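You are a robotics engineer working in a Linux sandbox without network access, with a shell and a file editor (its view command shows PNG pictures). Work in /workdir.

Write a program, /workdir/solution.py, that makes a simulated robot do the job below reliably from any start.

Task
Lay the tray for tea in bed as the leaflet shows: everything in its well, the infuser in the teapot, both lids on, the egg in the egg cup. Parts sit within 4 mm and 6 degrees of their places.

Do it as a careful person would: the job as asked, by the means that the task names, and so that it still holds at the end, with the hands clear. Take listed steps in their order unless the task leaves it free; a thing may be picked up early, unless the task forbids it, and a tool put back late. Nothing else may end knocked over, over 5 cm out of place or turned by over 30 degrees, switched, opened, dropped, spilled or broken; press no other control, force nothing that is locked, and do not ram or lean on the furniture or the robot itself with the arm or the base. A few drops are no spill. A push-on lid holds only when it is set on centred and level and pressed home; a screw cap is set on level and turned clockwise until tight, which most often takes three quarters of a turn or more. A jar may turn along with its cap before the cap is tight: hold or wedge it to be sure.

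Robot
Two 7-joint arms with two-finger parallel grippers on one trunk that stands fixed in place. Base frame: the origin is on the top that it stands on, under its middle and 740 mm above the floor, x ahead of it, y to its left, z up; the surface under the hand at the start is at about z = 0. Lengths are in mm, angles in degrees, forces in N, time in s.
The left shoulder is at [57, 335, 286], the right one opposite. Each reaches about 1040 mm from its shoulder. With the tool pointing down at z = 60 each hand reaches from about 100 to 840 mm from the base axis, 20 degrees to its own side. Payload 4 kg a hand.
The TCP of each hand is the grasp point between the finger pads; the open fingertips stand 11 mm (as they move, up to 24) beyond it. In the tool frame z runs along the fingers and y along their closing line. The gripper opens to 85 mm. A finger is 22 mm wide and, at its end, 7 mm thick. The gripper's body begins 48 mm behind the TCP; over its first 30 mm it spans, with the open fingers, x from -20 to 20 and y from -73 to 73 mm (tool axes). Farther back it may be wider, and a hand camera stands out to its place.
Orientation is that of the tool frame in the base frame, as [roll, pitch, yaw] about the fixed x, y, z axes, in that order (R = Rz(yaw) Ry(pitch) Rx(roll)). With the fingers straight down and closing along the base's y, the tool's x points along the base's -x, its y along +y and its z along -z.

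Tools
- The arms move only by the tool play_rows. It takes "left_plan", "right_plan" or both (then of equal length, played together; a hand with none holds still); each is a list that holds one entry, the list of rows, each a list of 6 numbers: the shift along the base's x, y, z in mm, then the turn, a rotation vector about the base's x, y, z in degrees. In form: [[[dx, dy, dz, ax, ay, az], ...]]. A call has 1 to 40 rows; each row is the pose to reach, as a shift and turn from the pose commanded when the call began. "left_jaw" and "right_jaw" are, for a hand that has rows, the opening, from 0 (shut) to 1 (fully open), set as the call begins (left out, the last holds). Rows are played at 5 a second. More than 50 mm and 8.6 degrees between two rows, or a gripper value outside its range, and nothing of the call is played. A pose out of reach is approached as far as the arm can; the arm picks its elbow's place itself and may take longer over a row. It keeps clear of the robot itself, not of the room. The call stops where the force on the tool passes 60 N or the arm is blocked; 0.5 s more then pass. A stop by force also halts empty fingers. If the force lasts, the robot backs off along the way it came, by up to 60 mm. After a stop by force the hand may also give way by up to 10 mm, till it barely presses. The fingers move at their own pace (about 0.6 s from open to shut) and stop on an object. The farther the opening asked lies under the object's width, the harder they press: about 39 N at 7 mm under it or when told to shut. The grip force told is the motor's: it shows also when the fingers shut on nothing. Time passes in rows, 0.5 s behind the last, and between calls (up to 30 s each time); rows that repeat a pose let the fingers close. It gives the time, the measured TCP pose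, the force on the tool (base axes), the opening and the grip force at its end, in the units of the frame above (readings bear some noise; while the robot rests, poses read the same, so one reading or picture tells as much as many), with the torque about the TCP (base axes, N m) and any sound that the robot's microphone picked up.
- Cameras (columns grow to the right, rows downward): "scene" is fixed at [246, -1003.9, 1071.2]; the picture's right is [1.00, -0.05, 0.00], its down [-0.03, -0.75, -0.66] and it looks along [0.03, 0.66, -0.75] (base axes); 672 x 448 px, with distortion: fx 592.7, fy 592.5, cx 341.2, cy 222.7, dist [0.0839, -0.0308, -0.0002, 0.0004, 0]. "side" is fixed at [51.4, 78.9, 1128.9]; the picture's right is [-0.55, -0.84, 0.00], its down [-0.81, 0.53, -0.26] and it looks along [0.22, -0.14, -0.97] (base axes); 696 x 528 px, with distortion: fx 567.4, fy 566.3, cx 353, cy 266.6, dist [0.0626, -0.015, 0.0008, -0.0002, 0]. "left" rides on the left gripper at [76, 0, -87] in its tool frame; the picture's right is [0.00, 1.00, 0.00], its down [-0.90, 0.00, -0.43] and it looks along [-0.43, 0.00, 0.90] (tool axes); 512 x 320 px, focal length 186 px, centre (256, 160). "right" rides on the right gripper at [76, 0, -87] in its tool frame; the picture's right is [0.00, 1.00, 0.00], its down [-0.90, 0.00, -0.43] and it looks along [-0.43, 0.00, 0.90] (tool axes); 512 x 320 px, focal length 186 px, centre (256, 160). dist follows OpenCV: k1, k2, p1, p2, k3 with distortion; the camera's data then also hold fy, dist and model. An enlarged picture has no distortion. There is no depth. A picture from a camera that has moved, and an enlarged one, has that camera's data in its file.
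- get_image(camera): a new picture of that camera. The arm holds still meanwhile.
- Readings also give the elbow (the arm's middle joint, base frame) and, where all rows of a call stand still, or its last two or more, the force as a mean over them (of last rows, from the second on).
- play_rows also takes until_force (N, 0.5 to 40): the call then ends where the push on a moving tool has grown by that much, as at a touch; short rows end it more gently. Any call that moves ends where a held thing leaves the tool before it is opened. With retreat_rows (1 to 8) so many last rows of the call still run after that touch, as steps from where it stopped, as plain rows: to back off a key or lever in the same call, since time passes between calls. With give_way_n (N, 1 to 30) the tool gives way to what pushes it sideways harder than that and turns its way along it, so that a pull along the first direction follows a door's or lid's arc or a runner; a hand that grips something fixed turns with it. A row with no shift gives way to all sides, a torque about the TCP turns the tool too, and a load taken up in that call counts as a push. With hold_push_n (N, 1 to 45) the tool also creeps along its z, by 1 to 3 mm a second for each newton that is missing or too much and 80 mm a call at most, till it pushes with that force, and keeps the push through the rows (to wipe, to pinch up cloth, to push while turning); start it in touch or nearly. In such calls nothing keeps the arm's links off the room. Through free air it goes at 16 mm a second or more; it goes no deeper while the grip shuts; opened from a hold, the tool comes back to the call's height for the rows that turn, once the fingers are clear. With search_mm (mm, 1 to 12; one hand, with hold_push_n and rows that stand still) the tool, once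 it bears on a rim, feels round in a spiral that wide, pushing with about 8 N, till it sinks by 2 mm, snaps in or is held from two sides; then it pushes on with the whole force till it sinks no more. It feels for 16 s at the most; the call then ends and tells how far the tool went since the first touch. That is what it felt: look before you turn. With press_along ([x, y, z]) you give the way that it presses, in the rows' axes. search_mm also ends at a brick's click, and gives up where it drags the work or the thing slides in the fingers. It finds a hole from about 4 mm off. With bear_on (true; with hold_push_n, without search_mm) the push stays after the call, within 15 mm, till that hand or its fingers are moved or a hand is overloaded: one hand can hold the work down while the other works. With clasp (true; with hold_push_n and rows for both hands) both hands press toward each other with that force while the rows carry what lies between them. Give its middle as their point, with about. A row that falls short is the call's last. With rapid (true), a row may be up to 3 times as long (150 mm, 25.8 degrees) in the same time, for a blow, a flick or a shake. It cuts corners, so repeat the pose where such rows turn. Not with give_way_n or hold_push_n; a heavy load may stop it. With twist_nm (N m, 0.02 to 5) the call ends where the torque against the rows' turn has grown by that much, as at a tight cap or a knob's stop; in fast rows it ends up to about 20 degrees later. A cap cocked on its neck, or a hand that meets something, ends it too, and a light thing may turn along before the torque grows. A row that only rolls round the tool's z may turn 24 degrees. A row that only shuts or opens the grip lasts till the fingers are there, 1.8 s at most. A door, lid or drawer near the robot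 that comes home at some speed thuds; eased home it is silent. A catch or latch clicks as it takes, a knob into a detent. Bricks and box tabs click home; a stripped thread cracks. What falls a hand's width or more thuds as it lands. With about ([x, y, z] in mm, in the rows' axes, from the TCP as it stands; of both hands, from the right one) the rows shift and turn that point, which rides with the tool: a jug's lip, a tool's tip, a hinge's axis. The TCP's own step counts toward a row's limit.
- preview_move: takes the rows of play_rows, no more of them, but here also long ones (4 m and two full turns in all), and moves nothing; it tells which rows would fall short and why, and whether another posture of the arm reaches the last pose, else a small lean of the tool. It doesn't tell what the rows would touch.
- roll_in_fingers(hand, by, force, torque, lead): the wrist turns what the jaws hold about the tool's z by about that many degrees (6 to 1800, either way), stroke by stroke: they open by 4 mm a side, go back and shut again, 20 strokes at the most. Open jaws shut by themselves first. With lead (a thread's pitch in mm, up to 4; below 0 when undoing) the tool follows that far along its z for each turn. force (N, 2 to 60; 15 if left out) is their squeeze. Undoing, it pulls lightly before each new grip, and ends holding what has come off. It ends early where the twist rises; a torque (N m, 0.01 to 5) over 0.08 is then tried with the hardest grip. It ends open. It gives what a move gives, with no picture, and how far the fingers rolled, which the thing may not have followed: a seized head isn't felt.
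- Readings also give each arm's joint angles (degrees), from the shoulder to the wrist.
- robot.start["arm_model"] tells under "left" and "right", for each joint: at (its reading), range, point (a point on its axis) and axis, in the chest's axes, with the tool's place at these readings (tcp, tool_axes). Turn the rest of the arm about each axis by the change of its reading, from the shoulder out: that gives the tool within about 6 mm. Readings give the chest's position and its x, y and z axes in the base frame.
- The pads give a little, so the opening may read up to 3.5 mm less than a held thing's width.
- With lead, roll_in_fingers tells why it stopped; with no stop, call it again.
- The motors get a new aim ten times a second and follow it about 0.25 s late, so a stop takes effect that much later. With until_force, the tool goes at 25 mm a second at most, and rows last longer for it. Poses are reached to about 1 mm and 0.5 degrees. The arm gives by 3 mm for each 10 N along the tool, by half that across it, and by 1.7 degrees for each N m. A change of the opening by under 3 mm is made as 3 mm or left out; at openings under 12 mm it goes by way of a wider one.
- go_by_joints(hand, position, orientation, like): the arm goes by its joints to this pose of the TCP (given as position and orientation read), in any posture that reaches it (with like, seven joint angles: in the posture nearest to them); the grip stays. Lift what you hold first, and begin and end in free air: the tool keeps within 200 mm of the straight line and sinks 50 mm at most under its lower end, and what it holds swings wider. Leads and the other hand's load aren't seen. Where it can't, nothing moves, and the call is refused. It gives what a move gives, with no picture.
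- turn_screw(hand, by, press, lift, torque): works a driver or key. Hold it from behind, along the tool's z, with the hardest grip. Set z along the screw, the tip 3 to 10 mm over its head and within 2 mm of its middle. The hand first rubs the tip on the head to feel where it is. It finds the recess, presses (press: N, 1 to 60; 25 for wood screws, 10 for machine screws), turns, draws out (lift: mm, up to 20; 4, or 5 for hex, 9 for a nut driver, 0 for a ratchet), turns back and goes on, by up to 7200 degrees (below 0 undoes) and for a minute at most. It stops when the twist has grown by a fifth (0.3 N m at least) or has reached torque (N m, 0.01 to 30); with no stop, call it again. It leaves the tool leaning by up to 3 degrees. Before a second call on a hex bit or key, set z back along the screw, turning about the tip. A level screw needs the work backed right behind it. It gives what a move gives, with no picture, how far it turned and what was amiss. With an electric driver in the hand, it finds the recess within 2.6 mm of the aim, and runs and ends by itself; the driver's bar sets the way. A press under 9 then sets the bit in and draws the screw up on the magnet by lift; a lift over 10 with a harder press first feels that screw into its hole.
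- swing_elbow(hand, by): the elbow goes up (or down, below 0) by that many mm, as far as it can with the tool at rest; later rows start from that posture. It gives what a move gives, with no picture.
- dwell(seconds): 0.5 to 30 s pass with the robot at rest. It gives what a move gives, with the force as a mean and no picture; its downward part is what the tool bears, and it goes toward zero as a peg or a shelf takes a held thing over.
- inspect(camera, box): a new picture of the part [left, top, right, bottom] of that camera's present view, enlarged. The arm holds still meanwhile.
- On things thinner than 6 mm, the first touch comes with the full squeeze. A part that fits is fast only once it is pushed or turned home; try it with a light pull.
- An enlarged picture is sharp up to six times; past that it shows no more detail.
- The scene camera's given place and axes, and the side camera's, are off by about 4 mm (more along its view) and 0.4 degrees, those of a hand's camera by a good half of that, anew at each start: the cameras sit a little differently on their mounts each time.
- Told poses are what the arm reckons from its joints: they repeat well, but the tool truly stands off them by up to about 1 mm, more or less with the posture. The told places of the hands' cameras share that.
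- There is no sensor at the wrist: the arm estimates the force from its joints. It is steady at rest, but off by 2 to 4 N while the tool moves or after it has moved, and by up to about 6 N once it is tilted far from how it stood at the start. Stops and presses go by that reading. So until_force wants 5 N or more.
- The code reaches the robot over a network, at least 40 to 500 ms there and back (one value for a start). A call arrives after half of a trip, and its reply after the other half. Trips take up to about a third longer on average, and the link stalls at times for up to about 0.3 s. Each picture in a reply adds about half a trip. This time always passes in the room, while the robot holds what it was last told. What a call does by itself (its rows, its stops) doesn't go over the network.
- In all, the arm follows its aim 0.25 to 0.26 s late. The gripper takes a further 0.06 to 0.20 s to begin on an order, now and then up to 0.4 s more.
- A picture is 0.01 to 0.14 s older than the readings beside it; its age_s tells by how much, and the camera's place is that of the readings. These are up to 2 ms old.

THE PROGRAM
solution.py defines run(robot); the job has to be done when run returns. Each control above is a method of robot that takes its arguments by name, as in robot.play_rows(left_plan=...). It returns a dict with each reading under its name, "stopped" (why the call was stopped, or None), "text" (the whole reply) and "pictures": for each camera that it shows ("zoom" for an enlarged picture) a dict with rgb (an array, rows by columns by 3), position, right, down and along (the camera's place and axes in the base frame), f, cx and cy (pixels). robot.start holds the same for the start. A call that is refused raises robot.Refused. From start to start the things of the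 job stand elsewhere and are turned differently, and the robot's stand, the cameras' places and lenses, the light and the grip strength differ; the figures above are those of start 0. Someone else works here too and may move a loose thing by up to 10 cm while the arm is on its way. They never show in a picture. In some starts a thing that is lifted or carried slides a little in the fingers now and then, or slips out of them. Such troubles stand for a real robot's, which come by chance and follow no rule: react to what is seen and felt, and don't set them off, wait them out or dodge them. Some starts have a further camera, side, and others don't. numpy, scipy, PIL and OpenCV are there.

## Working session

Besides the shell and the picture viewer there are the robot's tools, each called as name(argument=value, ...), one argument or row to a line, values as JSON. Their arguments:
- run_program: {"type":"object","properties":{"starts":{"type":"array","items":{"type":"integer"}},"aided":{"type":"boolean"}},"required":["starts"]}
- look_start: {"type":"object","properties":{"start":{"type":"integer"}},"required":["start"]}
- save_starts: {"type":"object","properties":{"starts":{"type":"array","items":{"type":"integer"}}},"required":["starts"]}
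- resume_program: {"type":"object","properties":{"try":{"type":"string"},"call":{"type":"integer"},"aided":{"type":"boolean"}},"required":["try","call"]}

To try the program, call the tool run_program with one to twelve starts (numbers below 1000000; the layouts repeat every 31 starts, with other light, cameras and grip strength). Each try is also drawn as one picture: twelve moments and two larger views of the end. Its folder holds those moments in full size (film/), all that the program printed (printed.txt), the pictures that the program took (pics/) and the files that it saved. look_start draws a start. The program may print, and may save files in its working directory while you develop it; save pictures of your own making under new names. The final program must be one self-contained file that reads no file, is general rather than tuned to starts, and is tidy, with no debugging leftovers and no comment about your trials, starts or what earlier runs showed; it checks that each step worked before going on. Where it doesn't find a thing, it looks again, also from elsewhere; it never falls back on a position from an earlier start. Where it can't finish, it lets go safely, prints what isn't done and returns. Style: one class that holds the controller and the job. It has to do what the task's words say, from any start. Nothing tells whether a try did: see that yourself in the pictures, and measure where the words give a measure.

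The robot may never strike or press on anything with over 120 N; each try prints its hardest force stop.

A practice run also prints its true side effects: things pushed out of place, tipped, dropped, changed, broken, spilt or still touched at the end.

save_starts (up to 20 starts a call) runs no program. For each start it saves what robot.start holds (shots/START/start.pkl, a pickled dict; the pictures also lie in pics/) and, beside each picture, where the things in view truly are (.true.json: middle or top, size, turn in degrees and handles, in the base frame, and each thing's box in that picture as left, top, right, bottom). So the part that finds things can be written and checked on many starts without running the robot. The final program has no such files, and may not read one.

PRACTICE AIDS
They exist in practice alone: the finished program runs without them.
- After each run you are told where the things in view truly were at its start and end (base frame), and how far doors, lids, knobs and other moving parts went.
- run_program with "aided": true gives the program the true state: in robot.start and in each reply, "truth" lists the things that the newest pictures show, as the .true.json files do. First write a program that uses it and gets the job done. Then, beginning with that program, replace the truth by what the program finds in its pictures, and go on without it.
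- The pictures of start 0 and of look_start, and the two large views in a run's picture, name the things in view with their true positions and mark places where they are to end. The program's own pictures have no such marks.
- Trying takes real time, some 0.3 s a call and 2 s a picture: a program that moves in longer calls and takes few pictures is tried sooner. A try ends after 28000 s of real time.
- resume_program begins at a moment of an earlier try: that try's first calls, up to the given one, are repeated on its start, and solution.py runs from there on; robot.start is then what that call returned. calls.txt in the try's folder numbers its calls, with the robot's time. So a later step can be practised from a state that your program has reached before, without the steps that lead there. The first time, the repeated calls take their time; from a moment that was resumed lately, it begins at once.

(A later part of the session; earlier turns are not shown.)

```bash
cd /workdir && sed -n 1,400p src/h_class.py
```

```text
# ----------------------------------------------------------------- the job

TILE = (104, 0, 408, 190)
HOVER_HEIGHT, RELEASE, ATTEMPTS, ROUNDS = 140, 12, 4, 3
PARKS = {"left": frame((260, 330, 400), tool_rotation(0)), "right": frame((240, -460, 400), tool_rotation(0))}
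SURVEYS = [  # x, y, z, side, lean
    {"left": [(200, 330, 330, 0, -10), (350, 300, 330, 0, 0), (530, 300, 330, 0, 0), (500, 60, 330, 0, 0),
              (200, 60, 330, 0, -10), (330, -50, 260, 0, 0), (290, -50, 260, 180, 0)],
     "right": [(190, -460, 330, 0, -10), (350, -430, 330, 0, 0), (530, -430, 330, 0, 0), (530, -200, 330, 0, 0),
               (200, -170, 330, 0, -10), (330, -50, 260, 0, 0), (290, -50, 260, 180, 0)]},
    {"left": [(250, 400, 330, 45, -10), (480, 260, 330, -90, 10), (300, 230, 330, -90, 10), (400, 150, 330, 90, 10),
              (200, 130, 330, -45, -10)],
     "right": [(220, -560, 330, -45, -10), (480, -400, 330, 90, 10), (280, -400, 330, 90, 10),
               (400, -250, 330, -90, 10), (200, -190, 330, 45, -10)]}]


def hovering(tool):
    """The pose straight above a grasp in which the fingers clear all parts."""
    return at_height(tool, max(tool[2, 3] + 55, HOVER_HEIGHT))


def gates(arm, tool):
    """High poses to leave a tool pose by, or to come to it by."""
    inward = unit((arm.shoulder - tool[:3, 3]) * (1, 1, 0))
    higher = [shifted(at_height(tool, z), inward * pull) for z, pull in (
        (210, 0), (215, 90), (220, -70), (290, 0), (295, 130), (370, 0)) if z > tool[2, 3] + 15]
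    return [tool] * int(tool[2, 3] >= 195) + higher


class TeaTray:
    """Holds the controller, what is known of the room, and the job.

    A step that goes wrong raises RuntimeError, after which the part is looked
    for again and the step is tried anew.
    """

    def __init__(self, robot):
        self.robot = robot
        self.readings, self.tools, self.things = {}, {}, {}
        self.load = None
        self.note(robot.start)
        self.arms = {hand: arm_model(robot.start, hand) for hand in HANDS}
        self.mounts = {hand: np.eye(4) for hand in HANDS}
        self.balances = {hand: np.zeros(3) for hand in HANDS}
        self.resting = {hand: self.body(hand) for hand in HANDS}
        self.parked = set()
        _, y, _, radius = np.vstack(list(self.resting.values())).T
        self.bounds = Record(far=680, left=max(435, max(y + radius) + 10), right=min(-565, min(y - radius) - 10))
        self.fixtures = MAST
        self.lost, self.unsure = set(), set()
        self.refuted, self.cleared, self.stations = [], [], []

    # -- controller

    def note(self, reply):
        self.readings.update(reply)
        for hand in HANDS:
            if hand + "_position" in reply:
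                rotation = Rotation.from_euler("xyz", reply[hand + "_orientation"], degrees=True)
                self.tools[hand] = frame(reply[hand + "_position"], rotation.as_matrix())
        if self.load:
            self.things[self.load.name] = self.tools[self.load.hand] @ inverse(self.load.grip)
        return reply.get("stopped")

    def angles(self, hand):
        return np.array(self.readings[hand + "_joint angles"], float)

    def width(self, hand):
        return int(np.clip(round(self.readings[hand + "_gripper_width"]), 0, OPEN))

    def play(self, hand, path, **options):
        """Moves the tool through these poses; returns why it was stopped, if it was."""
        start = self.tools[hand]
        while path:
            rows = [step_between(start, pose) for pose in path[:40]]
            count = next((index + 1 for index, row in enumerate(rows) if norm(row[3:]) > 160), len(rows))
            plan = {hand + "_plan": [[row.tolist() for row in rows[:count]]]}
            if stopped := self.note(self.robot.play_rows(**plan, **options)):
                return stopped
            start, path = path[count - 1], path[count:]
        return None

    def move(self, hand, path):
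        """Moves the tool through poses in free air."""
        if stopped := self.play(hand, path):
            raise RuntimeError(f"the {hand} arm was stopped: {stopped}")
        if path and norm(path[-1][:3, 3] - self.tools[hand][:3, 3]) > 6:
            raise RuntimeError(f"the {hand} arm fell short")

    def set_jaw(self, hand, width):
        self.play(hand, [self.tools[hand]], **{hand + "_jaw": min(width / OPEN, 1.0)})

    def swing_to(self, hand, tool, angles):
        orientation = Rotation.from_matrix(tool[:3, :3]).as_euler("xyz", degrees=True)
        if stopped := self.note(self.robot.go_by_joints(
                hand=hand, position=tool[:3, 3].tolist(), orientation=orientation.tolist(), like=angles.tolist())):
            raise RuntimeError(f"the {hand} arm was stopped: {stopped}")

    def lens(self, hand, tool):
        """The whole view, without a picture, of a hand's camera at a tool pose."""
        shot = self.robot.start["pictures"][hand]
        return Record(camera=tool @ HAND_CAMERA @ self.mounts[hand], f=shot["f"],
                      centre=np.array([shot["cx"], shot["cy"]]))

    def view(self, hand, shot):
        axes = Rotation.from_matrix(np.transpose([shot["right"], shot["down"], shot["along"]])).as_matrix()
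        told = frame(shot["position"], axes)
        tool = told @ inverse(HAND_CAMERA)
        fingers = placed(tool, hand_balls(self.width(hand)))
        robot = np.vstack([fingers[fingers[:, 3] < 23] + (0, 0, 0, 1.2), self.arms[hand].pillar,
                           *arm_balls(self.arms[hand], self.angles(hand)), self.body(other(hand)), self.fixtures])
        return Record(hand=hand, tool=tool, image=np.float32(shot["rgb"]), told=told, camera=told @ self.mounts[hand],
                      f=shot["f"], centre=np.array([shot["cx"], shot["cy"]]) - 0.5,
                      robot=robot[norm(robot[:, :3] - told[:3, 3]) > robot[:, 3] + 10], balance=self.balances[hand])

    def picture(self, hand, point=None, radius=None):
        """A view of all that shows above the fingers, or enlarged round a point."""
        window = TILE
        if point is not None:
            lens = self.lens(hand, self.tools[hand])
            pixel, depth = project(lens, point)
            half = np.clip(1.1 * radius * lens.f / depth / lens.centre[1], 1 / 6, 1) * lens.centre
            pixel = np.clip(pixel, half, 2 * lens.centre - half)
            window = np.r_[pixel - half, pixel + half]
        reply = self.robot.inspect(camera=hand, box=[int(round(edge)) for edge in window])
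        view = self.view(hand, reply["pictures"]["zoom"])
        self.tools[hand] = view.tool
        self.note({})
        return view

    # -- keeping clear

    def body(self, hand):
        """Balls that cover a whole arm as it stands."""
        arm = self.arms[hand]
        return np.vstack([arm.pillar, *arm_balls(arm, self.angles(hand)),
                          placed(self.tools[hand], hand_balls(self.width(hand)))])

    def others(self, *names):
        return [(SHAPES[name], pose) for name, pose in self.things.items() if name not in names]

    def room_gap(self, balls, ignore=()):
        """How far each ball lies from the top, the walls, the shelf, the pillars and the things."""
        (x, y, z, radius), bounds = balls.T, self.bounds
        flat = np.min([z - 6, bounds.far - x, bounds.left - y, np.maximum(y - bounds.right, bounds.far - 400 - x)], axis=0)
        return np.min([flat - radius, gap(balls, self.fixtures)]
                      + [distance(solid, pose, balls) for solid, pose in self.others(*ignore)], axis=0)

    def hand_gaps(self, tools, width, ignore=()):
        """For each tool pose, how far the hand keeps from the room."""
        balls = np.vstack([placed(tool, hand_balls(width)) for tool in tools])
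        pillars = np.vstack([arm.pillar for arm in self.arms.values()])
        return np.minimum(self.room_gap(balls, ignore), gap(balls, pillars)).reshape(len(tools), -1).min(axis=1)

    def track_gap(self, hand, track, width, ignore=()):
        """How far an arm and its hand keep from everything along a track of joint angles."""
        arm, hands, links, nearest = self.arms[hand], [], [], np.inf
        for angles in track:
            upper, fore = arm_balls(arm, angles)
            hands.append(placed(forward(arm, angles)[2], hand_balls(width)))
            links += [upper[2:], fore]
            nearest = min(nearest, gap(hands[-1], np.vstack([arm.pillar, upper])).min())
        balls = np.vstack(hands + links)
        return min(nearest, self.room_gap(balls, ignore).min(), gap(balls, self.resting[other(hand)]).min())

    def load_gap(self, name, poses, ignore=()):
        """How far a part keeps from the room at these poses."""
        balls = np.vstack([placed(pose, SHAPES[name].skin) for pose in poses])
        pillars = np.vstack([arm.pillar for arm in self.arms.values()])
        return min(self.room_gap(balls, (name, *ignore)).min(), gap(balls, pillars).min())

    def clear_end(self, hand, angles, path, width, margin, ignore=()):
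        """The joint angles at the end of a path, if the arm can follow it and keep clear."""
        track = follow(self.arms[hand], angles, path)
        return track[-1] if track and self.track_gap(hand, track, width, ignore) > margin else None

    def clear_swing(self, hand, start, end, margin):
        """Whether the arm can go by its joints from one posture straight to another."""
        track = np.linspace(start, end, int(np.abs(end - start).max() / 6) + 2)
        line = np.array([forward(self.arms[hand], angles)[2][:3, 3] for angles in track])
        stray = norm(line[:, None] - np.linspace(line[0], line[-1], 30)).min(axis=1).max()
        return (stray < 180 and line[:, 2].min() > min(line[[0, -1], 2]) - 40
                and self.track_gap(hand, track, self.width(hand)) > margin)

    def travel(self, hand, target):
        """Takes the empty hand to a pose, elbow up; returns False if there is no clear way."""
        arm, width, tool, angles = self.arms[hand], self.width(hand), self.tools[hand], self.angles(hand)
        wanted = posture(arm, target)
        if wanted is None or self.track_gap(hand, [wanted], width) < 8:
            return False
        margin = min(12, self.track_gap(hand, [angles], width) - 1.5)
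        end = self.clear_end(hand, angles, straight(tool, target, 25), width, margin) if margin > 5 else None
        if end is not None and norm(forward(arm, end)[0][3] - forward(arm, wanted)[0][3]) < 45 \
                and np.abs(end - wanted).max() < 50:
            self.take_turn(hand)
            self.move(hand, straight(tool, target))
            return True
        exits = [(gate, end) for gate in gates(arm, tool)
                 if (end := self.clear_end(hand, angles, straight(tool, gate, 25), width, margin)) is not None]
        entries = [(gate, start) for gate in gates(arm, target) if (start := posture(arm, gate)) is not None
                   and self.clear_end(hand, start, straight(gate, target, 25), width, 7) is not None]
        parking = PARKS[hand], posture(arm, PARKS[hand])
        routes = sorted(product(exits, entries), key=lambda route: route[0][0][2, 3] + route[1][0][2, 3])
        for route in routes[:16] + [(leave, parking, enter) for leave, enter in routes[:16]]:
            if all(self.clear_swing(hand, start[1], end[1], margin) for start, end in zip(route, route[1:])):
                self.take_turn(hand)
                if route[0][0] is not tool:
                    self.move(hand, straight(tool, route[0][0]))
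                for stop, like in route[1:]:
                    self.swing_to(hand, stop, like)
                if route[-1][0] is not target:
                    self.move(hand, straight(self.tools[hand], target))
                return True
        return False

    def take_turn(self, hand):
        """Only one arm at a time is away from its parking place."""
        if hand in self.parked:
            self.park(other(hand))
            self.parked.remove(hand)

    def park(self, hand):
        if hand not in self.parked:
            if not self.travel(hand, PARKS[hand]):
                raise RuntimeError(f"the {hand} arm has no clear way back")
            self.resting[hand] = self.body(hand)
            self.parked.add(hand)

    def clear_arms(self):
        """Raises both hands, draws them away from the walls and parks them."""
        for hand in HANDS:
            arm, angles, tool = self.arms[hand], self.angles(hand), self.tools[hand]
            raised, untwist = at_height(tool, 340), turn(-0.3 * angles[6] * forward(arm, angles)[1][6])
            inward = frame((tool[0, 3], np.clip(tool[1, 3], -380, 230), 340), untwist @ tool[:3, :3])
            path = straight(tool, raised) + straight(raised, inward)
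            while path and not follow(arm, angles, path):
                path.pop()
            self.move(hand, path)
            self.resting[hand] = self.body(hand)
        for hand in HANDS:
            self.park(hand)

    # -- looking

    def look_from(self, point, sides, incline, reach, others):
        """Takes a camera to where it sees a point from one of these azimuths; returns its hand, or None."""
        options = []
        for side in sides:
            eye = point + reach * (heading(side) * np.sin(np.radians(incline)) + UP * np.cos(np.radians(incline)))
            if any(behind(solid, to_own(pose, point[None]), to_own(pose, eye), 8)[0] for solid, pose in others):
                continue
            for hand, twist, lean in product(HANDS, (0, -40, 40, -80, 80, -130, 130, 180), (0, -15, -30, -45, 20, 40, 60)):
                rotation = tool_rotation(side + twist, lean)
                tool = frame(eye - rotation @ HAND_CAMERA[:3, 3], rotation)
                column, row = project(self.lens(hand, tool), point)[0]
                if abs(column - 256) > 130 or not 55 < row < 150 or (angles := posture(self.arms[hand], tool)) is None:
                    continue
                effort = np.abs(angles - self.angles(hand))[[1, 3, 4, 5, 6]].max() + 50 * (hand in self.parked)
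                effort += 0.2 * norm(point - self.arms[hand].shoulder) + 0.3 * abs(angles[6]) + 0.2 * abs(column - 256)
                options.append((effort + 0.5 * abs(lean), hand, tool, angles, eye))
        for _, hand, tool, angles, eye in sorted(options, key=lambda option: option[0])[:60]:
            robot = np.vstack([self.arms[hand].pillar, *arm_balls(self.arms[hand], angles), self.resting[other(hand)], MAST])
            if not behind_balls(point[None], eye, robot + (0, 0, 0, 12))[0] and self.travel(hand, tool):
                return hand
        return None

    def survey_views(self, stations):
        views = []
        for hand in HANDS:
            for x, y, z, side, lean in stations[hand]:
                if self.travel(hand, frame((x, y, z), tool_rotation(side, lean))):
                    views.append(self.picture(hand))
        return views

    def survey(self):
        """Finds the tray, calibrates both hand cameras on it, and finds all else."""
        first_views = [self.view(hand, self.robot.start["pictures"][hand]) for hand in HANDS]
        self.clear_arms()
        views = []
        for stations in SURVEYS:
            views += self.survey_views(stations)
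            tray = find_tray(views)
            if tray.score > 0.2:
                break
        else:
            raise RuntimeError("the tray wasn't found")
        errors = mount_errors(tray.pose, views)
        self.things["tray"], self.mounts = errors.tray, errors.mounts
        for view in views + first_views:
            view.camera = view.told @ self.mounts[view.hand]
        for hand in HANDS:
            self.balances[hand][:] = deck_chroma(errors.tray, [view for view in views if view.hand == hand])
        table, leaflet = find_table_and_leaflet(errors.tray, views + first_views)
        (far, left), right = table + TABLE_SIZE / 2, table[1] - TABLE_SIZE[1] / 2
        self.bounds = Record(far=far, left=left, right=right)
        self.fixtures = np.vstack([MAST, (far - 65, left - 70, 55, 75)])
        for view in views:
            view.robot = np.vstack([view.robot, self.fixtures[-1]])
        self.things["leaflet"] = leaflet.pose
        self.spot(LOOKS, views)

    def spot(self, names, views, around=None, tipped=False):
        """Searches the views for these parts, all over the table or round a point; tells if all are there."""
        area = self.bounds.far - TABLE_SIZE[0], self.bounds.right, self.bounds.far, self.bounds.left
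        if around is not None:
            area = np.r_[np.maximum(area[:2], around[:2] - 190), np.minimum(area[2:], around[:2] + 190)]
        known = {name: pose for name, pose in self.things.items() if name not in names and name not in self.lost}
        found = find_parts(names, views, area, known, self.refuted, tipped)
        self.things.update(found)
        self.lost -= set(found)
        self.unsure |= set(found)
        for name, pose in found.items():
            if name != "egg" and tilt(pose) < 30:
                self.observe(name, nearest_views(views, middle_of(name, pose)), 5)
        return len(found) == len(names)

    def views_round(self, point, reach, radius=None):
        """Views of a point from above and three sides: wide ones, or of this radius."""
        views = []
        for first in (180, 60, -60):
            if hand := self.look_from(point, first + np.array([0, -25, 25, -50, 50]), 22, reach, []):
                views.append(self.picture(hand, *(point, radius) if radius else ()))
        return views

    def search(self, name):
        """Looks for a part that isn't where it was: round its last place, then all over."""
        if name in self.things:
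            last, others = self.things[name], self.others(name, *self.lost)
            below = on_level(name, last, support(name, last, others))
            views = self.views_round(middle_of(name, below), 380)
            seats = [self.seat(name)] * self.in_place(PARTS[name].host)
            for guess in [last, below] + seats:
                seen = measure(name, guess, views, others, 16, 2 * np.array(LOOSE))
                if seen.merit > PLAIN + 0.1:
                    self.things[name] = seen.pose
                    self.lost.remove(name)
                    self.unsure.add(name)
                    return True
            if self.spot([name], views, last[:3, 3], tipped=True):
                return True
        views = []
        for stations in SURVEYS[::-1]:
            views += self.survey_views(stations)
            if self.spot([name], views, tipped=True):
                return True
        return False

    def find_tray_again(self):
        """Finds the tray where it has been moved to; what was on it is taken to have gone along."""
        last, riders = self.things["tray"], list(filter(self.in_place, PARTS))
        views = self.views_round(last[:3, 3], 420)
        tray = max(fit(SHAPES["tray"], last, views, self.others("tray"), 12, (6, 6, .5, .1, .1, 3)), find_tray(views),
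                   key=lambda seen: seen.score)
        if tray.score < 0.2:
            raise RuntimeError("the tray wasn't found")
        for name in ["tray"] + riders:
            self.things[name] = tray.pose @ inverse(last) @ self.things[name]
        self.lost.remove("tray")

    def observe(self, name, views, reach=10, spread=LOOSE):
        """Measures a part anew near its last pose; returns whether it is there, or None if it is hidden."""
        others = self.others(name, *self.lost)
        seen = measure(name, self.things[name], views, others, reach, spread)
        if seen.count < 28:
            return None
        if max(seen.score, seen.merit + PLAIN - SEEN) < PLAIN + 0.13 * (name == "egg"):
            return False
        self.things[name], sure = with_turn(name, seen.pose, views, others)
        if sure:
            self.unsure.discard(name)
        if self.load and self.load.name == name:
            self.load.grip = inverse(self.things[name]) @ self.tools[self.load.hand]
        return True

    def close_up(self, hand, name):
        return self.picture(hand, middle_of(name, self.things[name]), SHAPES[name].size + 8)

    def confirm(self, name, views, reach=10, spread=LOOSE):
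        if self.observe(name, views, reach, spread) is False:
            self.miss(name)
            raise RuntimeError(f"the {name} isn't where it was")

    def miss(self, name):
        self.lost.add(name)
        self.refuted.append((name, self.things[name]))

    def study(self, name):
        """Looks at a part from close by, side after side, till its turn is known."""
        spec, pose, views = PARTS[name], self.things[name], []
        first = 180 if spec.mark is None else azimuth(pose[:, 0]) + spec.mark
        for side, incline, reach in product(first + np.array([0, 110, -110, 180, 55, -55]), (45, 30), (240, 330)):
            middle = middle_of(name, self.things[name])
            if any(abs(wrapped(azimuth(view.camera[:3, 3] - middle) - side)) < 35 for view in views):
                continue
            if hand := self.look_from(middle, side + np.array([0, -15, 15, -30, 30]), incline, reach, self.others(name)):
                views.append(self.close_up(hand, name))
                self.confirm(name, views)
                if name not in self.unsure:
                    return
        if len(views) < 2:
```

```bash
cd /workdir && sed -n 400,800p src/h_class.py
```

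```text
        if len(views) < 2:
            raise RuntimeError("it can't be seen well enough")
        self.unsure.discard(name)

    def watch(self, view, *known):
        """Finds again whatever a wide view shows to have left its place."""
        for name in set(self.things) & set(LOOKS) - set(known) - self.lost:
            pose, others = self.things[name], self.others(name)
            edges = gather(SHAPES[name], pose, [view], others, 6, "body")
            whole = len(outline(SHAPES[name], to_own(pose, view.camera[:3, 3]), "body"))
            if edges and len(edges.place) > 0.7 * whole and nearest_edges(edges, np.zeros(6), 2)[0].mean() < 0.3:
                self.lost.add(name)
                self.spot([name], [view], pose[:3, 3])

    # -- planning

    def seat(self, name):
        """The pose that a part has in its place: on its host, drawn a little toward the middle of their well."""
        spec, tray = PARTS[name], self.things["tray"]
        position, base = to_base(self.things[spec.host], spec.seat), spec
        while base.host != "tray":
            base = PARTS[base.host]
        aside = (to_base(tray, base.seat) - position) * (1, 1, 0)
        return standing(position + unit(aside) * min(norm(aside), 0.7), azimuth(tray[:, 0]))

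    def rim_round(self, name, pose):
        """The height of the egg cup's rim if the part is the egg and sits in it, else None."""
        if name == "egg" and "egg cup" in self.things:
            rim = to_base(self.things["egg cup"], UP * LOOKS["egg cup"].rim[0])
            if norm(to_base(pose, UP * PARTS[name].height) - rim) < 9:
                return rim[2]
        return None

    def in_place(self, name):
        if name == "tray":
            return True
        spec = PARTS[name]
        if name not in self.things or name in self.lost or not self.in_place(spec.host):
            return False
        pose, seat = self.things[name], self.seat(name)
        miss = middle_of(name, pose) - middle_of(name, seat)
        twist = wrapped(azimuth(pose[:, 0]) - azimuth(seat[:, 0]), spec.period) if spec.period else 0
        return norm(miss[:2]) < 2.8 and abs(miss[2]) < 3.3 and tilt(pose) < 4 and abs(twist) < 3.5

    def end_costs(self, pose, grips, width, ignore):
        """What it costs each hand to come down on a part at a pose in each grip, and its wrist's angle there."""
        tools = [pose @ grip for grip in grips.values()]
        rooms = np.min([self.hand_gaps([shifted(tool, UP * rise) for tool in tools], width, ignore)
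                        for rise in (0, 20, 45)], axis=0)
        costs = {}
        for hand, (key, tool, room) in product(HANDS, zip(grips, tools, rooms)):
            arm = self.arms[hand]
            if room > 2 and (angles := posture(arm, tool)) is not None:
                slack = np.min([angles - arm.limits[0], arm.limits[1] - angles], axis=0)
                reach = norm(tool[:2, 3] - arm.shoulder[:2])
                links = np.vstack(arm_balls(arm, angles))[2:]
                x, y, _, radius = links.T
                apart = min(gap(np.vstack([links, placed(tool, hand_balls(85)[-13:])]), self.resting[other(hand)]).min(),
                            np.min([self.bounds.far - x, self.bounds.left - y] - radius))
                if apart > 8:
                    cost = 70 / room + 100 / apart + 25 / slack.min() + 200 / slack[6] + reach / 60
                    costs[hand, key] = cost, angles[6]
        return costs

    def options(self, name, poses, station=None):
        """The grips and hands that may take a part from one of these poses to its place, or to a station.

        Each has its cost; one that leaves the part turned wrongly, to be gripped once more, costs most.
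        """
        spec, rim, options = PARTS[name], self.rim_round(name, poses[0]), []
        grips = {hold: grip_for(name, poses[0], hold, rim) for hold in holds(name, poses[0], rim)}
        from_above = {hold: grip for hold, grip in grips.items() if abs((poses[0] @ grip)[2, 1]) < 0.52
                      and (poses[0] @ grip)[2, 2] < -0.4 and finger_room(name, grip) > 1.5}
        if not from_above:
            return []
        if station is None:
            leaving = self.end_costs(self.seat(name), grips, spec.width + RELEASE, [name, *{spec.host} - {"tray"}])
        else:
            leaving = self.end_costs(station, from_above, spec.width + RELEASE, [name])
        for pose in poses:
            taking = self.end_costs(pose, from_above, spec.opening, [name] + [spec.host] * (rim is not None))
            for (hand, hold), (cost, wrist) in taking.items():
                (side, lean, offset), grip = hold, grips[hold]
                cost += 30 / finger_room(name, grip) + 15 * lies(pose) * abs((pose @ grip)[2, 1])
                cost += 0.35 * (abs(lean) if station is None else 180 - tilt(pose @ grip))
                cost += 0 if spec.mark is None else 0.03 * abs(wrapped(side - spec.mark))
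                for yaw in range(0, 360, 15) if station is None and rim is None else [0]:
                    if end := leaving.get((hand, ((side + yaw) % 360, lean, offset))):
                        wrong = abs(wrapped(yaw, spec.period)) if spec.period else 0
                        total = cost + end[0] + 0.04 * abs(end[1] - wrist) + (150 + wrong if wrong else 0)
                        options.append(Record(cost=total, name=name, hand=hand, hold=hold, grip=grip, yaw=yaw,
                                              home=pose, rim=rim, station=station))
        return options

    def plans(self, name, poses, station=None):
        """Those options that work out in thought, the cheapest first."""
        tried = []
        for plan in sorted(self.options(name, poses, station), key=lambda option: option.cost):
            likes = [each for each in tried if each.hand == plan.hand and each.home is plan.home
                     and abs(wrapped(each.yaw - plan.yaw)) < 40 and norm(turn_vector(each.grip @ inverse(plan.grip))) < 25]
            if len(likes) < 2 - (len(poses) > 1) and len(tried) < 80 - 50 * (len(poses) > 1):
                tried.append(plan)
                if self.feasible(plan):
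                    yield plan

    def detours(self, name):
        """Plans that set a part down on a free, flat spot, turned so that it can go on from there."""
        pose, middle = self.things[name], middle_of(name, self.things[name])
        spots = [to_base(self.things["tray"], PARTS["cup"].seat)] * (name == "egg") + self.cleared
        for spot in sorted(spots, key=lambda spot: norm(spot - middle) + 4 * max(330 - spot[0], 0))[:5]:
            stations = [on_level(name, nudged(pose, np.r_[spot - middle, 0, 0, yaw], middle), spot[2])
                        for yaw in range(0, 360, 30)]
            stations = [station for station in stations if self.load_gap(name, [shifted(station, UP * 16)]) > 9
                        and all(norm(step_between(station, used)) > 25 for used in self.stations)]
            for onward in islice(self.plans(name, stations), 3) if stations else ():
                yield from self.plans(name, [pose], onward.home)

    def goal(self, plan):
        if plan.station is not None:
            return plan.station
        if plan.rim is not None:
            return standing(self.seat(plan.name)[:3, 3], azimuth(plan.home[:, 0]))
        return self.seat(plan.name) @ standing((0, 0, 0), plan.yaw)

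    def feasible(self, plan, care=1.0):
        """Plays a plan through in thought. Care scales the margins that it has to keep."""
        spec, arm, tool = PARTS[plan.name], self.arms[plan.hand], plan.home @ plan.grip
        angles = posture(arm, hovering(tool)) if care == 1 else self.angles(plan.hand)
        track = angles is not None and follow(arm, angles, straight(hovering(tool), tool, 15), care)
        ignore = [plan.name] + [spec.host] * (plan.rim is not None)
        return bool(track and self.track_gap(plan.hand, track, spec.opening, ignore) > 1.9 * care
                    and self.carry_path(plan, track[-1], self.goal(plan), care))

    def carry_path(self, load, angles, goal, care):
        """A low, clear way for the tool with a part in it, from these joint angles to over a goal; or None."""
        name, spec, arm = load.name, PARTS[load.name], self.arms[load.hand]
        start, end, to_part = forward(arm, angles)[2], goal @ load.grip, inverse(load.grip)
        feet = [foot(name, tool @ to_part) for tool in (start, end)]
        if len(SHAPES[name].balls) and self.room_gap(placed(goal, SHAPES[name].balls), [name]).min() < 3 * care - 3:
            return None
        for margin, height, bulge, long_way in product((16, 2 + 5 * care), (55, 85, 120, 160, 200), (0, -80, 80),
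                                                       (False, True)):
            up = shifted(start, UP * max(height - feet[0], 18))
            over = shifted(end, UP * max(height - feet[1], spec.sink + 22))
            line = straight(up, over, 20, long_way)
            half = shifted(line[len(line) // 2], X * bulge)
            across = straight(up, half) + straight(half, over) if bulge else straight(up, over, 40, long_way)
            between = [pose for pair in zip([up] + across, across) for pose in straight(*pair, 20)]
            if self.load_gap(name, [tool @ to_part for tool in [up] + between]) < margin:
                continue
            lift = straight(start, up, 20)
            track = follow(arm, angles, lift + between + straight(over, end, 15), care)
            if track is None:
                continue
            carrying, lowering = track[len(lift) - 1:len(lift + between)], track[len(lift + between):]
            if self.track_gap(load.hand, carrying, int(spec.width), [name]) > 0.7 * margin and self.track_gap(
                    load.hand, lowering, int(spec.width + RELEASE), [name, *{spec.host} - {"tray"}]) > 4 * care - 2:
                return lift + across
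        return None

    # -- handling

    def approach(self, name):
        """Brings an open hand over a part, in a way that lets it reach its place; returns that plan, or None."""
        spec = PARTS[name]
        for plan in chain(self.plans(name, [self.things[name]]), self.detours(name)):
            if abs(self.width(plan.hand) - spec.opening) > 3:
                self.set_jaw(plan.hand, spec.opening)
            if self.travel(plan.hand, hovering(plan.home @ plan.grip)):
                return plan
        return None

    def aim(self, plan):
        """Fits a plan to where its part is now known to be; returns the tool's pose for the grasp."""
        plan.home = self.things[plan.name]
        plan.grip = grip_for(plan.name, plan.home, plan.hold, plan.rim)
        return plan.home @ plan.grip

    def pick(self, plan):
        """Comes down on a part, looking as it goes, and grips it."""
        name, hand, spec = plan.name, plan.hand, PARTS[plan.name]
        planned, wide = plan.home @ plan.grip, self.picture(hand)
        self.watch(wide, name)
        if not self.observe(name, [self.close_up(hand, name)]):
            self.miss(name)
            self.spot([name], [wide], planned[:3, 3])
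            raise RuntimeError("it isn't where it was")
        tool = self.aim(plan)
        change = step_between(planned, tool)
        if norm(change[:3]) > 8 or norm(change[3:]) > 10 or not self.feasible(plan, 0.6):
            raise RuntimeError("things stand otherwise than planned")
        self.move(hand, straight(self.tools[hand], at_height(tool, self.tools[hand][2, 3])))
        self.play(hand, straight(self.tools[hand], shifted(tool, UP * 30), 12), until_force=7)
        for _ in range(3):
            self.confirm(name, [self.close_up(hand, name)], 6)
            tool = self.aim(plan)
            if norm(tool[:3, 3] - self.tools[hand][:3, 3]) < 1.2:
                break
            level = at_height(tool, self.tools[hand][2, 3])
            self.play(hand, [*straight(self.tools[hand], level, 4), *straight(level, tool, 4)], until_force=7)
        if norm(tool[:3, 3] - self.tools[hand][:3, 3]) > 3:
            raise RuntimeError("the fingers didn't get round it")
        self.set_jaw(hand, spec.squeeze)
        if not self.gripping(hand, name):
            self.set_jaw(hand, spec.opening)
            self.unsure.add(name)
            raise RuntimeError("the fingers didn't close on it as they should")
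        self.load = plan
        self.load.grip = inverse(self.things[name]) @ self.tools[hand]

    def gripping(self, hand, name, play=4):
        spec, width = PARTS[name], self.readings[hand + "_gripper_width"]
        return abs(width - spec.width) < play and width > spec.squeeze + 1.5

    def carry(self, goal):
        hand = self.load.hand
        path = self.carry_path(self.load, self.angles(hand), goal, 0.8) \
            or self.carry_path(self.load, self.angles(hand), goal, 0.25)
        if path is None:
            raise RuntimeError("there is no clear way to carry it")
        self.move(hand, path)

    def sight(self):
        """Measures the held part and its seat in the same pictures."""
        name, hand, host = self.load.name, self.load.hand, PARTS[self.load.name].host
        held, seat = middle_of(name, self.things[name]), middle_of(name, self.seat(name))
        views = [self.picture(hand), self.picture(hand, (held + seat) / 2, SHAPES[name].size + 8 + norm(held - seat) / 4)]
        if not self.observe(name, views[1:]) and self.observe(name, views[1:], 22, 2.5 * np.array(LOOSE)) is False:
            raise RuntimeError("it isn't seen in the fingers")
        tray = fit(SHAPES["tray"], self.things["tray"], views, self.others("tray"), 5, (1.5, 1.5, .4, .05, .05, .3))
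        if tray.score > 0.2:
            self.things["tray"] = tray.pose
        elif tray.count > 100:
            self.lost.add("tray")
            raise RuntimeError("the tray isn't where it was")
        if host != "tray":
            self.confirm(host, views[1:], 5, SNUG)
        return views[0]

    def put(self):
        """Lines the held part up over its seat, and lowers it till it is felt and seen to sit."""
        load = self.load
        name, hand, spec = load.name, load.hand, PARTS[load.name]
        self.watch(self.sight(), name, spec.host)
        for _ in range(4):
            for _ in range(3):
                entry = shifted(self.goal(load) @ load.grip, UP * (spec.sink + 6))
                level = at_height(entry, max(entry[2, 3], self.tools[hand][2, 3]))
                self.move(hand, straight(self.tools[hand], level, 20) + straight(level, entry, 15))
                self.sight()
                if norm(self.things[name][:2, 3] - self.goal(load)[:2, 3]) < 2.5 and tilt(self.things[name]) < 2.5:
                    break
            seated = self.goal(load) @ load.grip
            level = at_height(seated, self.tools[hand][2, 3])
            self.play(hand, straight(self.tools[hand], level, 2) + straight(level, shifted(seated, -2.5 * UP), 2.2),
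                      until_force=6)
            self.observe(name, [self.close_up(hand, name)], 6)
            if self.things[name][2, 3] - self.goal(load)[2, 3] < min(spec.sink - 4.2, 14) and tilt(self.things[name]) < 4:
                return
            self.move(hand, straight(self.tools[hand], shifted(self.tools[hand], UP * 8), 4))
        raise RuntimeError("it doesn't go into its seat")

    def release(self):
        """Opens the fingers a little, lifts the hand clear and looks at what it has left."""
        load, self.load = self.load, None
        self.unsure.add(load.name)
        self.set_jaw(load.hand, PARTS[load.name].width + RELEASE)
        self.withdraw(load.hand)
        if self.observe(load.name, [self.close_up(load.hand, load.name)], 14) is False:
            self.lost.add(load.name)
        elif not self.in_place(load.name):
            self.unsure.add(load.name)
        elif tilt(load.home) < 3 and load.home[2, 3] < 12 and self.load_gap(load.name, [shifted(load.home, UP * 20)]) > 12:
            self.cleared.append(load.home[:3, 3])

    def withdraw(self, hand):
        tool = self.tools[hand]
        if tool[2, 3] < 200:
            path = straight(tool, hovering(tool), 15)
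            while path and not follow(self.arms[hand], self.angles(hand), path):
                path.pop()
            self.move(hand, path)

    def lower(self):
        """Lowers the held part till it is felt to stand, and lets go."""
        name, hand = self.load.name, self.load.hand
        tool, height = self.tools[hand], foot(name, self.things[name])
        self.play(hand, straight(tool, shifted(tool, -UP * (height + 2)), 4), until_force=6)
        self.release()

    def set_down(self, pose):
        self.carry(pose)
        self.lower()

    def recover(self):
        """After a setback: leaves the hands empty and clear of the things."""
        for last_resort in (False, False, True):
            if not self.load:
                break
            name, hand = self.load.name, self.load.hand
            try:
                self.set_jaw(hand, PARTS[name].squeeze)
                if not self.gripping(hand, name, 0.5 * PARTS[name].width):
                    self.lost.add(name)
                    self.load = None
                elif last_resort:
                    self.lower()
                else:
                    self.set_down(self.load.home)
            except (RuntimeError, self.robot.Refused) as setback:
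                print(f"{name}: {setback}")
        for hand in set(HANDS) - self.parked:
            if self.tools[hand][2, 3] < HOVER_HEIGHT - 5:
                self.withdraw(hand)

    def lay(self, name):
        """Brings one part to its place."""
        for attempt in range(ATTEMPTS + 1):
            try:
                if "tray" in self.lost:
                    self.find_tray_again()
                if (name not in self.things or name in self.lost) and not self.search(name):
                    print(f"{name}: it wasn't found")
                    return
                if name in self.unsure:
                    self.study(name)
                if self.in_place(name) or attempt == ATTEMPTS or not self.in_place(PARTS[name].host):
                    return
                if (plan := self.approach(name)) is None:
                    print(f"{name}: no grasp takes it to its place")
                    self.unsure.add(name)
                    return
                self.pick(plan)
                if plan.station is not None:
                    self.stations.append(plan.station)
                    self.set_down(plan.station)
                    continue
                self.carry(self.goal(plan))
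                self.put()
                self.release()
            except (RuntimeError, self.robot.Refused) as setback:
                print(f"{name}: {setback}")
                self.recover()

    def review(self):
        """Looks the tray over from three sides; a part that seems out of place is to be studied."""
        views = self.views_round(self.things["tray"][:3, 3] + UP * 50, 340, 190)
        for name in filter(self.in_place, PARTS):
            if name != "infuser" and (self.observe(name, views, 8, SNUG) is False or not self.in_place(name)):
                self.unsure.add(name)

    def wanting(self):
        """The parts, in the leaflet's order, that are out of place or in doubt and whose seats are ready."""
        return [name for name, spec in PARTS.items()
                if self.in_place(spec.host) and (name in self.unsure or not self.in_place(name))]

    def work(self):
        try:
            self.survey()
            for _ in range(ROUNDS):
                tries = []
                while names := [name for name in self.wanting() if tries.count(name) < 2]:
                    tries.append(names[0])
                    self.lay(names[0])
                if not any(map(tries.count, PARTS)):
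                    break
                self.review()
        except (RuntimeError, self.robot.Refused) as setback:
            print(f"Stopped: {setback}")
        for hand in HANDS:
            try:
                self.park(hand)
            except (RuntimeError, self.robot.Refused) as setback:
                print(f"Not parked: {setback}")
        missing = [name for name in PARTS if not self.in_place(name)]
        print("Not in place: " + ", ".join(missing) if missing else "The tray is laid.")


def run(robot):
    TeaTray(robot).work()
```

```bash
cd /workdir && cat dev/harness.py dev/x7.py dev/t_plan.py dev/mock.py dev/brief.sh dev/ed.py; ls runs | tail -20
```

```text
def run(robot):
    import sys,json,time,traceback,pickle; out=sys.stdout; sys.stdout=open("log.txt","w",buffering=1); np.set_printoptions(precision=1,suppress=True,linewidth=190)
    N={'teapot':'small green teapot','infuser':'steel infuser','teapot lid':'green teapot lid','sugar pot':'white sugar pot','milk jug':'white milk jug','sugar lid':'white sugar lid','timer':'red sand timer','egg cup':'blue egg cup','egg':'boiled egg','cup':'yellow cup','tray':'bamboo bed tray','leaflet':'tea tray leaflet'}
    T={}; shots=[]; calls=[0]; J=[]; busy=set(); R={v:k for k,v in N.items()}
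    class Proxy:
        def __getattr__(s,k):
            f=getattr(robot,k)
            if k in('start','Refused'): return f
            def g(**a):
                r=f(**a); calls[0]+=1
                if J and J[0].load: busy.add(J[0].load.name)
                for t in r.get('truth') or []:
                    o=T.get(t['name']); n=R.get(t['name'],t['name']); T[t['name']]=t
                    if o and n not in busy and (norm(np.subtract(o['centre'],t['centre']))>3.5): print('      ! #%d MOVED %s %s -> %s tilt %s'%(calls[0],n,o['centre'],t['centre'],t.get('tilt',0)))
                    if n in busy and not (J[0].load and J[0].load.name==n): busy.discard(n)
                if r.get('stopped') or 'microphone' in r.get('text','') : print('      ! #%d'%calls[0],str(r.get('stopped'))[:90],[l[:150] for l in r['text'].split('\n') if 'microphone' in l or 'sound' in l] or '')
                return r
            return g
    job=TeaTray(Proxy()); J.append(job)
    def err(n):
        t=T.get(N.get(n))
        if not t or n not in job.things: return ''
        p=job.things[n]; c=to_base(p,np.array([0,{'milk jug':9,'cup':14.5}.get(n,0),t['size'][2]/2]))
        return 'ERR %s yaw %.1f ttilt %s'%(c-t['centre'],wrapped(azimuth(p[:,0])-t['yaw'],getattr(LOOKS.get(n),'period',360) or 1e-3),t.get('tilt',0))
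    def wrap(k,after=None):
        f=getattr(job,k)
        def g(*a,**kw):
            if not after: print('%5.0f #%d p%d %s %s'%(job.readings['time'],calls[0],len(shots),k,' '.join(x if isinstance(x,str) else '%s %s %s yaw %s%s%s'%(x.name,x.hand,x.hold,x.yaw,' STATION'*(x.station is not None),' RIM'*(x.rim is not None)) for x in a if isinstance(x,(str,Record)))))
            r=f(*a,**kw)
            if after: after(r,*a)
            return r
        setattr(job,k,g)
    for k in('lay','search','study','pick','carry','put','release','lower','recover','review','find_tray_again'): wrap(k)
    wrap('picture',lambda v,*a:shots.append(dict(hand=v.hand,width=job.width(v.hand),things=dict(job.things),camera=v.camera,robot=v.robot,balance=v.balance.copy(),truth=dict(T))))
    last=[None]; m0=measure
    def m1(*a,**k): last[0]=m0(*a,**k); return last[0]
    globals()['measure']=m1
    def obs(r,n,*a):
        p=job.things[n]; s=last[0]; ok=n in PARTS and PARTS[n].host in job.things
        print('        p%d %s %s s%.2f c%.2f n%d tilt %.1f %s %s'%(len(shots)-1,n,{True:'ok',False:'UNSEEN',None:'HIDDEN'}[r],s.score,s.colour,s.count,tilt(p),'off %s'%step_between(job.seat(n),p,middle_of(n,p))[[0,1,2,5]] if ok and norm((job.seat(n)-p)[:2,3])<25 else p[:3,3],err(n)),'?'*(n in job.unsure))
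    wrap('observe',obs)
    wrap('spot',lambda r,names,*a:print('      spot',list(names)[:2],r,'lost',job.lost,[n for n in names if n not in job.things]))
    wrap('survey',lambda r:print('%5.0f surveyed'%job.readings['time'],[int(v) for v in vars(job.bounds).values()],'tray',err('tray'),'leaflet',err('leaflet')[:30],'egg',err('egg'),'%.0f'%tilt(job.things.get('egg',np.eye(4))),T.get('succulent',{}).get('centre')))
    wrap('set_jaw',lambda r,h,w:w in(0,38) and print('      jaw',h,w,job.readings[h+'_gripper_width'],job.readings[h+'_grasp_force'],'lean %.0f'%(180-tilt(job.tools[h]))))
    if 'ONLY' in globals():
        w0=job.wanting; job.wanting=lambda:[n for n in w0() if n in ONLY]
    try: job.work()
    except Exception: traceback.print_exc(file=sys.stdout); print('CRASH',file=out)
    print('end',job.readings['time'],'cpu %.0f'%time.process_time()); pickle.dump(shots,open('shots.pkl','wb'))
    if N['tray'] in T:
        tr=standing(np.multiply(T[N['tray']]['centre'],(1,1,0)),T[N['tray']]['yaw']); res=[]
        def nom(n): return np.zeros(3) if n=='tray' else nom(PARTS[n].host)+PARTS[n].seat
        for n in globals().get('ONLY',PARTS):
            t=T.get(N[n])
            if not t: continue
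            d=to_own(tr,np.array(t['centre']))-nom(n)-(0,{'milk jug':9,'cup':14.5}.get(n,0),t['size'][2]/2); y=wrapped(t['yaw']-azimuth(tr[:,0]),PARTS[n].period or 1e-3)
            res.append('%s %.1f/%.0f/%.0f%s'%(n,norm(d),y,t.get('tilt',0),' BAD'*bool(norm(d)>3.5 or abs(y)>5 or t.get('tilt',0)>5)))
        print('TRUE',', '.join(res))
    print([n for n in PARTS if not job.in_place(n)],file=out)


def run(robot):
    import sys; sys.stdout=open("log.txt","w",buffering=1); np.set_printoptions(precision=1,suppress=True)
    h='right'; S={}
    def note(r):
        S.update(r)
        if h+'_position' in r: S['T']=frame(r[h+'_position'],Rotation.from_euler('xyz',r[h+'_orientation'],degrees=True).as_matrix())
        for t in r.get('truth') or []:
            if 'small green' in t['name']: S['pot']=t
        return r.get('stopped')
    def go(T,stride=20,**k):
        rows=[step_between(S['T'],p).tolist() for p in straight(S['T'],T,stride)]
        return note(robot.play_rows(right_plan=[rows],**k))
    def jaw(w): note(robot.play_rows(right_plan=[[[0]*6]],right_jaw=w/85))
    def pot():
        note(robot.inspect(camera=h,box=[0,0,512,320])); t=S['pot']; return standing(np.r_[t['centre'][:2],t['foot_top_z'][0]],t['yaw'])
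    def test(tag,grip,opening):
        P=pot(); T=P@grip; jaw(opening); B=shifted(T,-T[:3,2]*25); go(at_height(B,S['T'][2,3])); go(B,20); s=go(T,4,until_force=8); f0=S[h+'_contact_force']; jaw(0); w=S[h+'_gripper_width']; f1=S[h+'_contact_force']; T=S['T']
        pot(); t0=S['pot']; s1=go(shifted(T,UP*30),20) or go(nudged(shifted(T,UP*30),np.r_[80,0,0,0,0,16],P[:3,3]),40) or go(shifted(T,UP*30),40); out=[(t0['foot_top_z'][0],t0.get('tilt',0))]
        for k in range(2):
            note(robot.dwell(seconds=.5+6*k)); pot(); t=S['pot']; out.append((S[h+'_gripper_width'],t['foot_top_z'][0],t.get('tilt',0)))
        print(tag,'touch' if s else '','dz %.1f'%(T[2,3]-(P@grip)[2,3]),'w',w,'fz',f0[2],f1[2],'LEFT' if s1 else '',out)
        go(shifted(T,UP*-1),3,until_force=7); jaw(opening); go(shifted(S['T'],-S['T'][:3,2]*25),8); go(at_height(S['T'],150))
    note(robot.start); go(at_height(S['T'],140)); P=pot(); print(S['pot']); side=round(azimuth((inverse(P)@S['T'])[:,0])); print('side',side)
    for phi,d in ((28,12),(28,7),(28,16),(22,8),(34,12)):
        o=heading(-90.); z=o*np.sin(np.radians(phi))-UP*np.cos(np.radians(phi)); y=o*np.cos(np.radians(phi))+UP*np.sin(np.radians(phi))
        test('slant %d depth %d'%(phi,d),frame(34.8*o+83*UP+z*(d-fingertip(8)),np.stack([np.cross(y,z),y,z],1)),22)
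    for x,z in ((69,27),(72,30),(69,42)):
        test('handle %d %d'%(x,z),frame((x,0,z+fingertip(10)),tool_rotation(0)),26)
exec(open('/workdir/dev/mock.py').read())
def world(k,E=90):
    T=truth(k); W={}
    for n in NAMES:
        if NAMES[n] not in T: continue
        W[n]=true_pose(T,n)
        if n=='egg' and k%31 in(4,6,11,13,16,20,23,25): t=T[NAMES[n]]; W[n]=frame(t['centre'],turn(heading(float(t['yaw']+E))*t['tilt']))@frame(-SHAPES[n].middle)
    c=T['bamboo bed tray']['centre']; s=T.get('succulent')
    return W,(np.array(s['centre'][:2])+(65,70) if s else np.array([735,585+round((c[1]+15)/50)*50]))
def setup(k,E=90):
    m=Mock(k); j=TeaTray(m); W,corner=world(k,E); j.clear_arms(); j.things.update(W); j.bounds=Record(far=corner[0],left=corner[1],right=corner[1]-1200)
    j.fixtures=np.vstack([MAST,(corner[0]-65,corner[1]-70,55,75)]); return m,j,W
def do(m,j,n):
    spec=PARTS[n]; out=[]
    for rep in range(3):
        t=time.time(); sj=j.set_jaw; p=j.approach(n); dt=time.time()-t
        if p is None: out.append(n.upper()+' NO PLAN %.0fs'%dt); j.things[n]=j.seat(n); break
        h=p.hand; tool=j.things[n]@p.grip; g1=j.hand_gaps([tool],spec.opening,[n])[0]; j.move(h,straight(j.tools[h],tool,15)); m.w[h]=spec.width; j.load=p; goal=j.goal(p)
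        path=j.carry_path(p,j.angles(h),goal,.8)
        if path is None: out.append(n.upper()+' NO CARRY'); j.load=None; j.things[n]=j.seat(n); j.withdraw(h); break
        j.move(h,path); top=j.things[n][2,3]; j.move(h,straight(j.tools[h],goal@p.grip,15)); j.load=None; j.things[n]=goal; g2=j.hand_gaps([j.tools[h]],spec.width+RELEASE,[n,*{spec.host}-{'tray'}])[0]; end=j.tools[h]; j.withdraw(h)
        lean=tilt(p.grip@np.diag([1,-1,-1,1])); out.append('%s%s%s'%(h[0],'/%d'%round(lean) if lean>1 else '','(%d,%d)'%(g1,g2) if min(g1,g2)<7 else '')+' c%d'%p.cost+('^%d'%top if top>130 else '')+(' %.0fs'%dt if dt>4 else '')+(' STATION %s az %d'%(goal[:2,3].round(),azimuth(goal[:,2])) if p.station is not None else '' if j.in_place(n) else ' REGRIP '+n))
        if p.station is not None: j.stations.append(p.station)
        if j.in_place(n): break
    return ' '.join(out)
if __name__=='__main__' and not os.environ.get('LIB'):
  only=os.environ.get('ONLY')
  for k in map(int,sys.argv[1:]) if len(sys.argv)>1 else range(31):
   for E in eval(os.environ.get('E','[90]')):
    m,j,W=setup(k,E); out=[]; t0=time.time()
    for n in PARTS:
        if n not in W: out.append(n+' absent'); j.things[n]=j.seat(n); continue
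        if only and n!=only:
            if list(PARTS).index(n)<list(PARTS).index(only): j.cleared.append(j.things[n][:3,3]); j.things[n]=j.seat(n)
            continue
        out.append(do(m,j,n))
    print(k,E,' '.join(out),'| t %.0f cpu %.0f'%(m.t,time.time()-t0),flush=True)
"kinematic mock robot + truth based perception for planner tests"
import sys,pickle,json,time; sys.path.insert(0,'/workdir/dev')
from lib import *
for _f in sorted(glob.glob('/workdir/src/[h-z]_*.py')): exec(compile(open(_f).read(),_f,'exec'))
class Mock:
    class Refused(Exception): pass
    def __init__(s,k):
        s.start=load(k); s.start['pictures']={h:s.start['pictures'][h] for h in HANDS}; s.arms={h:arm_model(s.start,h) for h in HANDS}
        s.q={h:np.array(s.start[h+'_joint angles'],float) for h in HANDS}; s.w={h:85. for h in HANDS}; s.t=0; s.calls=0; s.pics=0; s.hold=None
    def tool(s,h): return forward(s.arms[h],s.q[h])[2]
    def reply(s,stopped=None):
        s.calls+=1; r=dict(time=s.t,stopped=stopped,text='')
        for h in HANDS:
            T=s.tool(h); r.update({h+'_position':T[:3,3].tolist(),h+'_orientation':Rotation.from_matrix(T[:3,:3]).as_euler('xyz',degrees=True).tolist(),h+'_joint angles':s.q[h].tolist(),h+'_gripper_width':s.w[h],h+'_contact_force':[0,0,0],h+'_grasp_force':0})
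        return r
    def play_rows(s,**k):
        for h in HANDS:
            if h+'_plan' in k:
                rows=np.array(k[h+'_plan'][0]); assert 1<=len(rows)<=40
                T=s.tool(h); P=[frame(T[:3,3]+r[:3],turn(r[3:])@T[:3,:3]) for r in rows]
                for a,b in zip([T]+P,P):
                    d=step_between(a,b); assert norm(d[:3])<=50 and norm(d[3:])<=8.6,d
                if h+'_jaw' in k: assert 0<=k[h+'_jaw']<=1; s.w[h]=k[h+'_jaw']*85
                keep=JOINT_MARGINS.copy(); JOINT_MARGINS[:]=0; tr=follow(s.arms[h],s.q[h],[q for a,b in zip([T]+P,P) for q in straight(a,b,20)]); JOINT_MARGINS[:]=keep; assert tr,'limit'
                s.q[h]=tr[-1]; s.t+=.2*len(rows)+.8
        return s.reply()
    def go_by_joints(s,hand,position,orientation,like):
        s.t+=1.3+np.abs(np.array(like)-s.q[hand]).max()/19; s.q[hand]=np.array(like); return s.reply()
    def inspect(s,camera,box):
        C=s.tool(camera)@HAND_CAMERA; s.t+=.5; s.pics+=1
        return dict(pictures=dict(zoom=dict(rgb=np.zeros((4,4,3)),position=C[:3,3],right=C[:3,0],down=C[:3,1],along=C[:3,2],f=186,cx=2,cy=2)))
#!/bin/sh
# condensed log: setbacks, unseen, ...
for r in "$@"; do for d in /workdir/runs/$r*; do echo "== $(basename $d)"
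awk '/UNSEEN|HIDDEN|^[a-zA-Z]|search|STATION|RIM|surveyed|again/{print substr($0,1,230); next} /spot/{if($0~/False/)print; next} /! #/{if($0!~/changed by as much/)print substr($0,1,170)}' $d/log.txt; done; done
def sub(path,old,new,count=1):
    s=open(path).read(); assert s.count(old)>=1,(path,old[:60]); open(path,'w').write(s.replace(old,new,count))
def between(path,a,b,new):
    s=open(path).read(); i=s.index(a); j=s.index(b,i) if b else len(s); open(path,'w').write(s[:i]+new+s[j:])
A,B,C,D,E,F,H=['/workdir/src/'+n+'.py' for n in 'a_geometry b_arm c_shapes d_things e_vision f_finding h_class'.split()]
010_start4
010_start5
010_start6
011_start24
011_start3
012_start3
013_start3
014_start24
015_start19
016_start25
016_start4
017_start0
017_start13
017_start14
017_start21
018_start13
019_start13
020_start0
021_start13
022_start0
```

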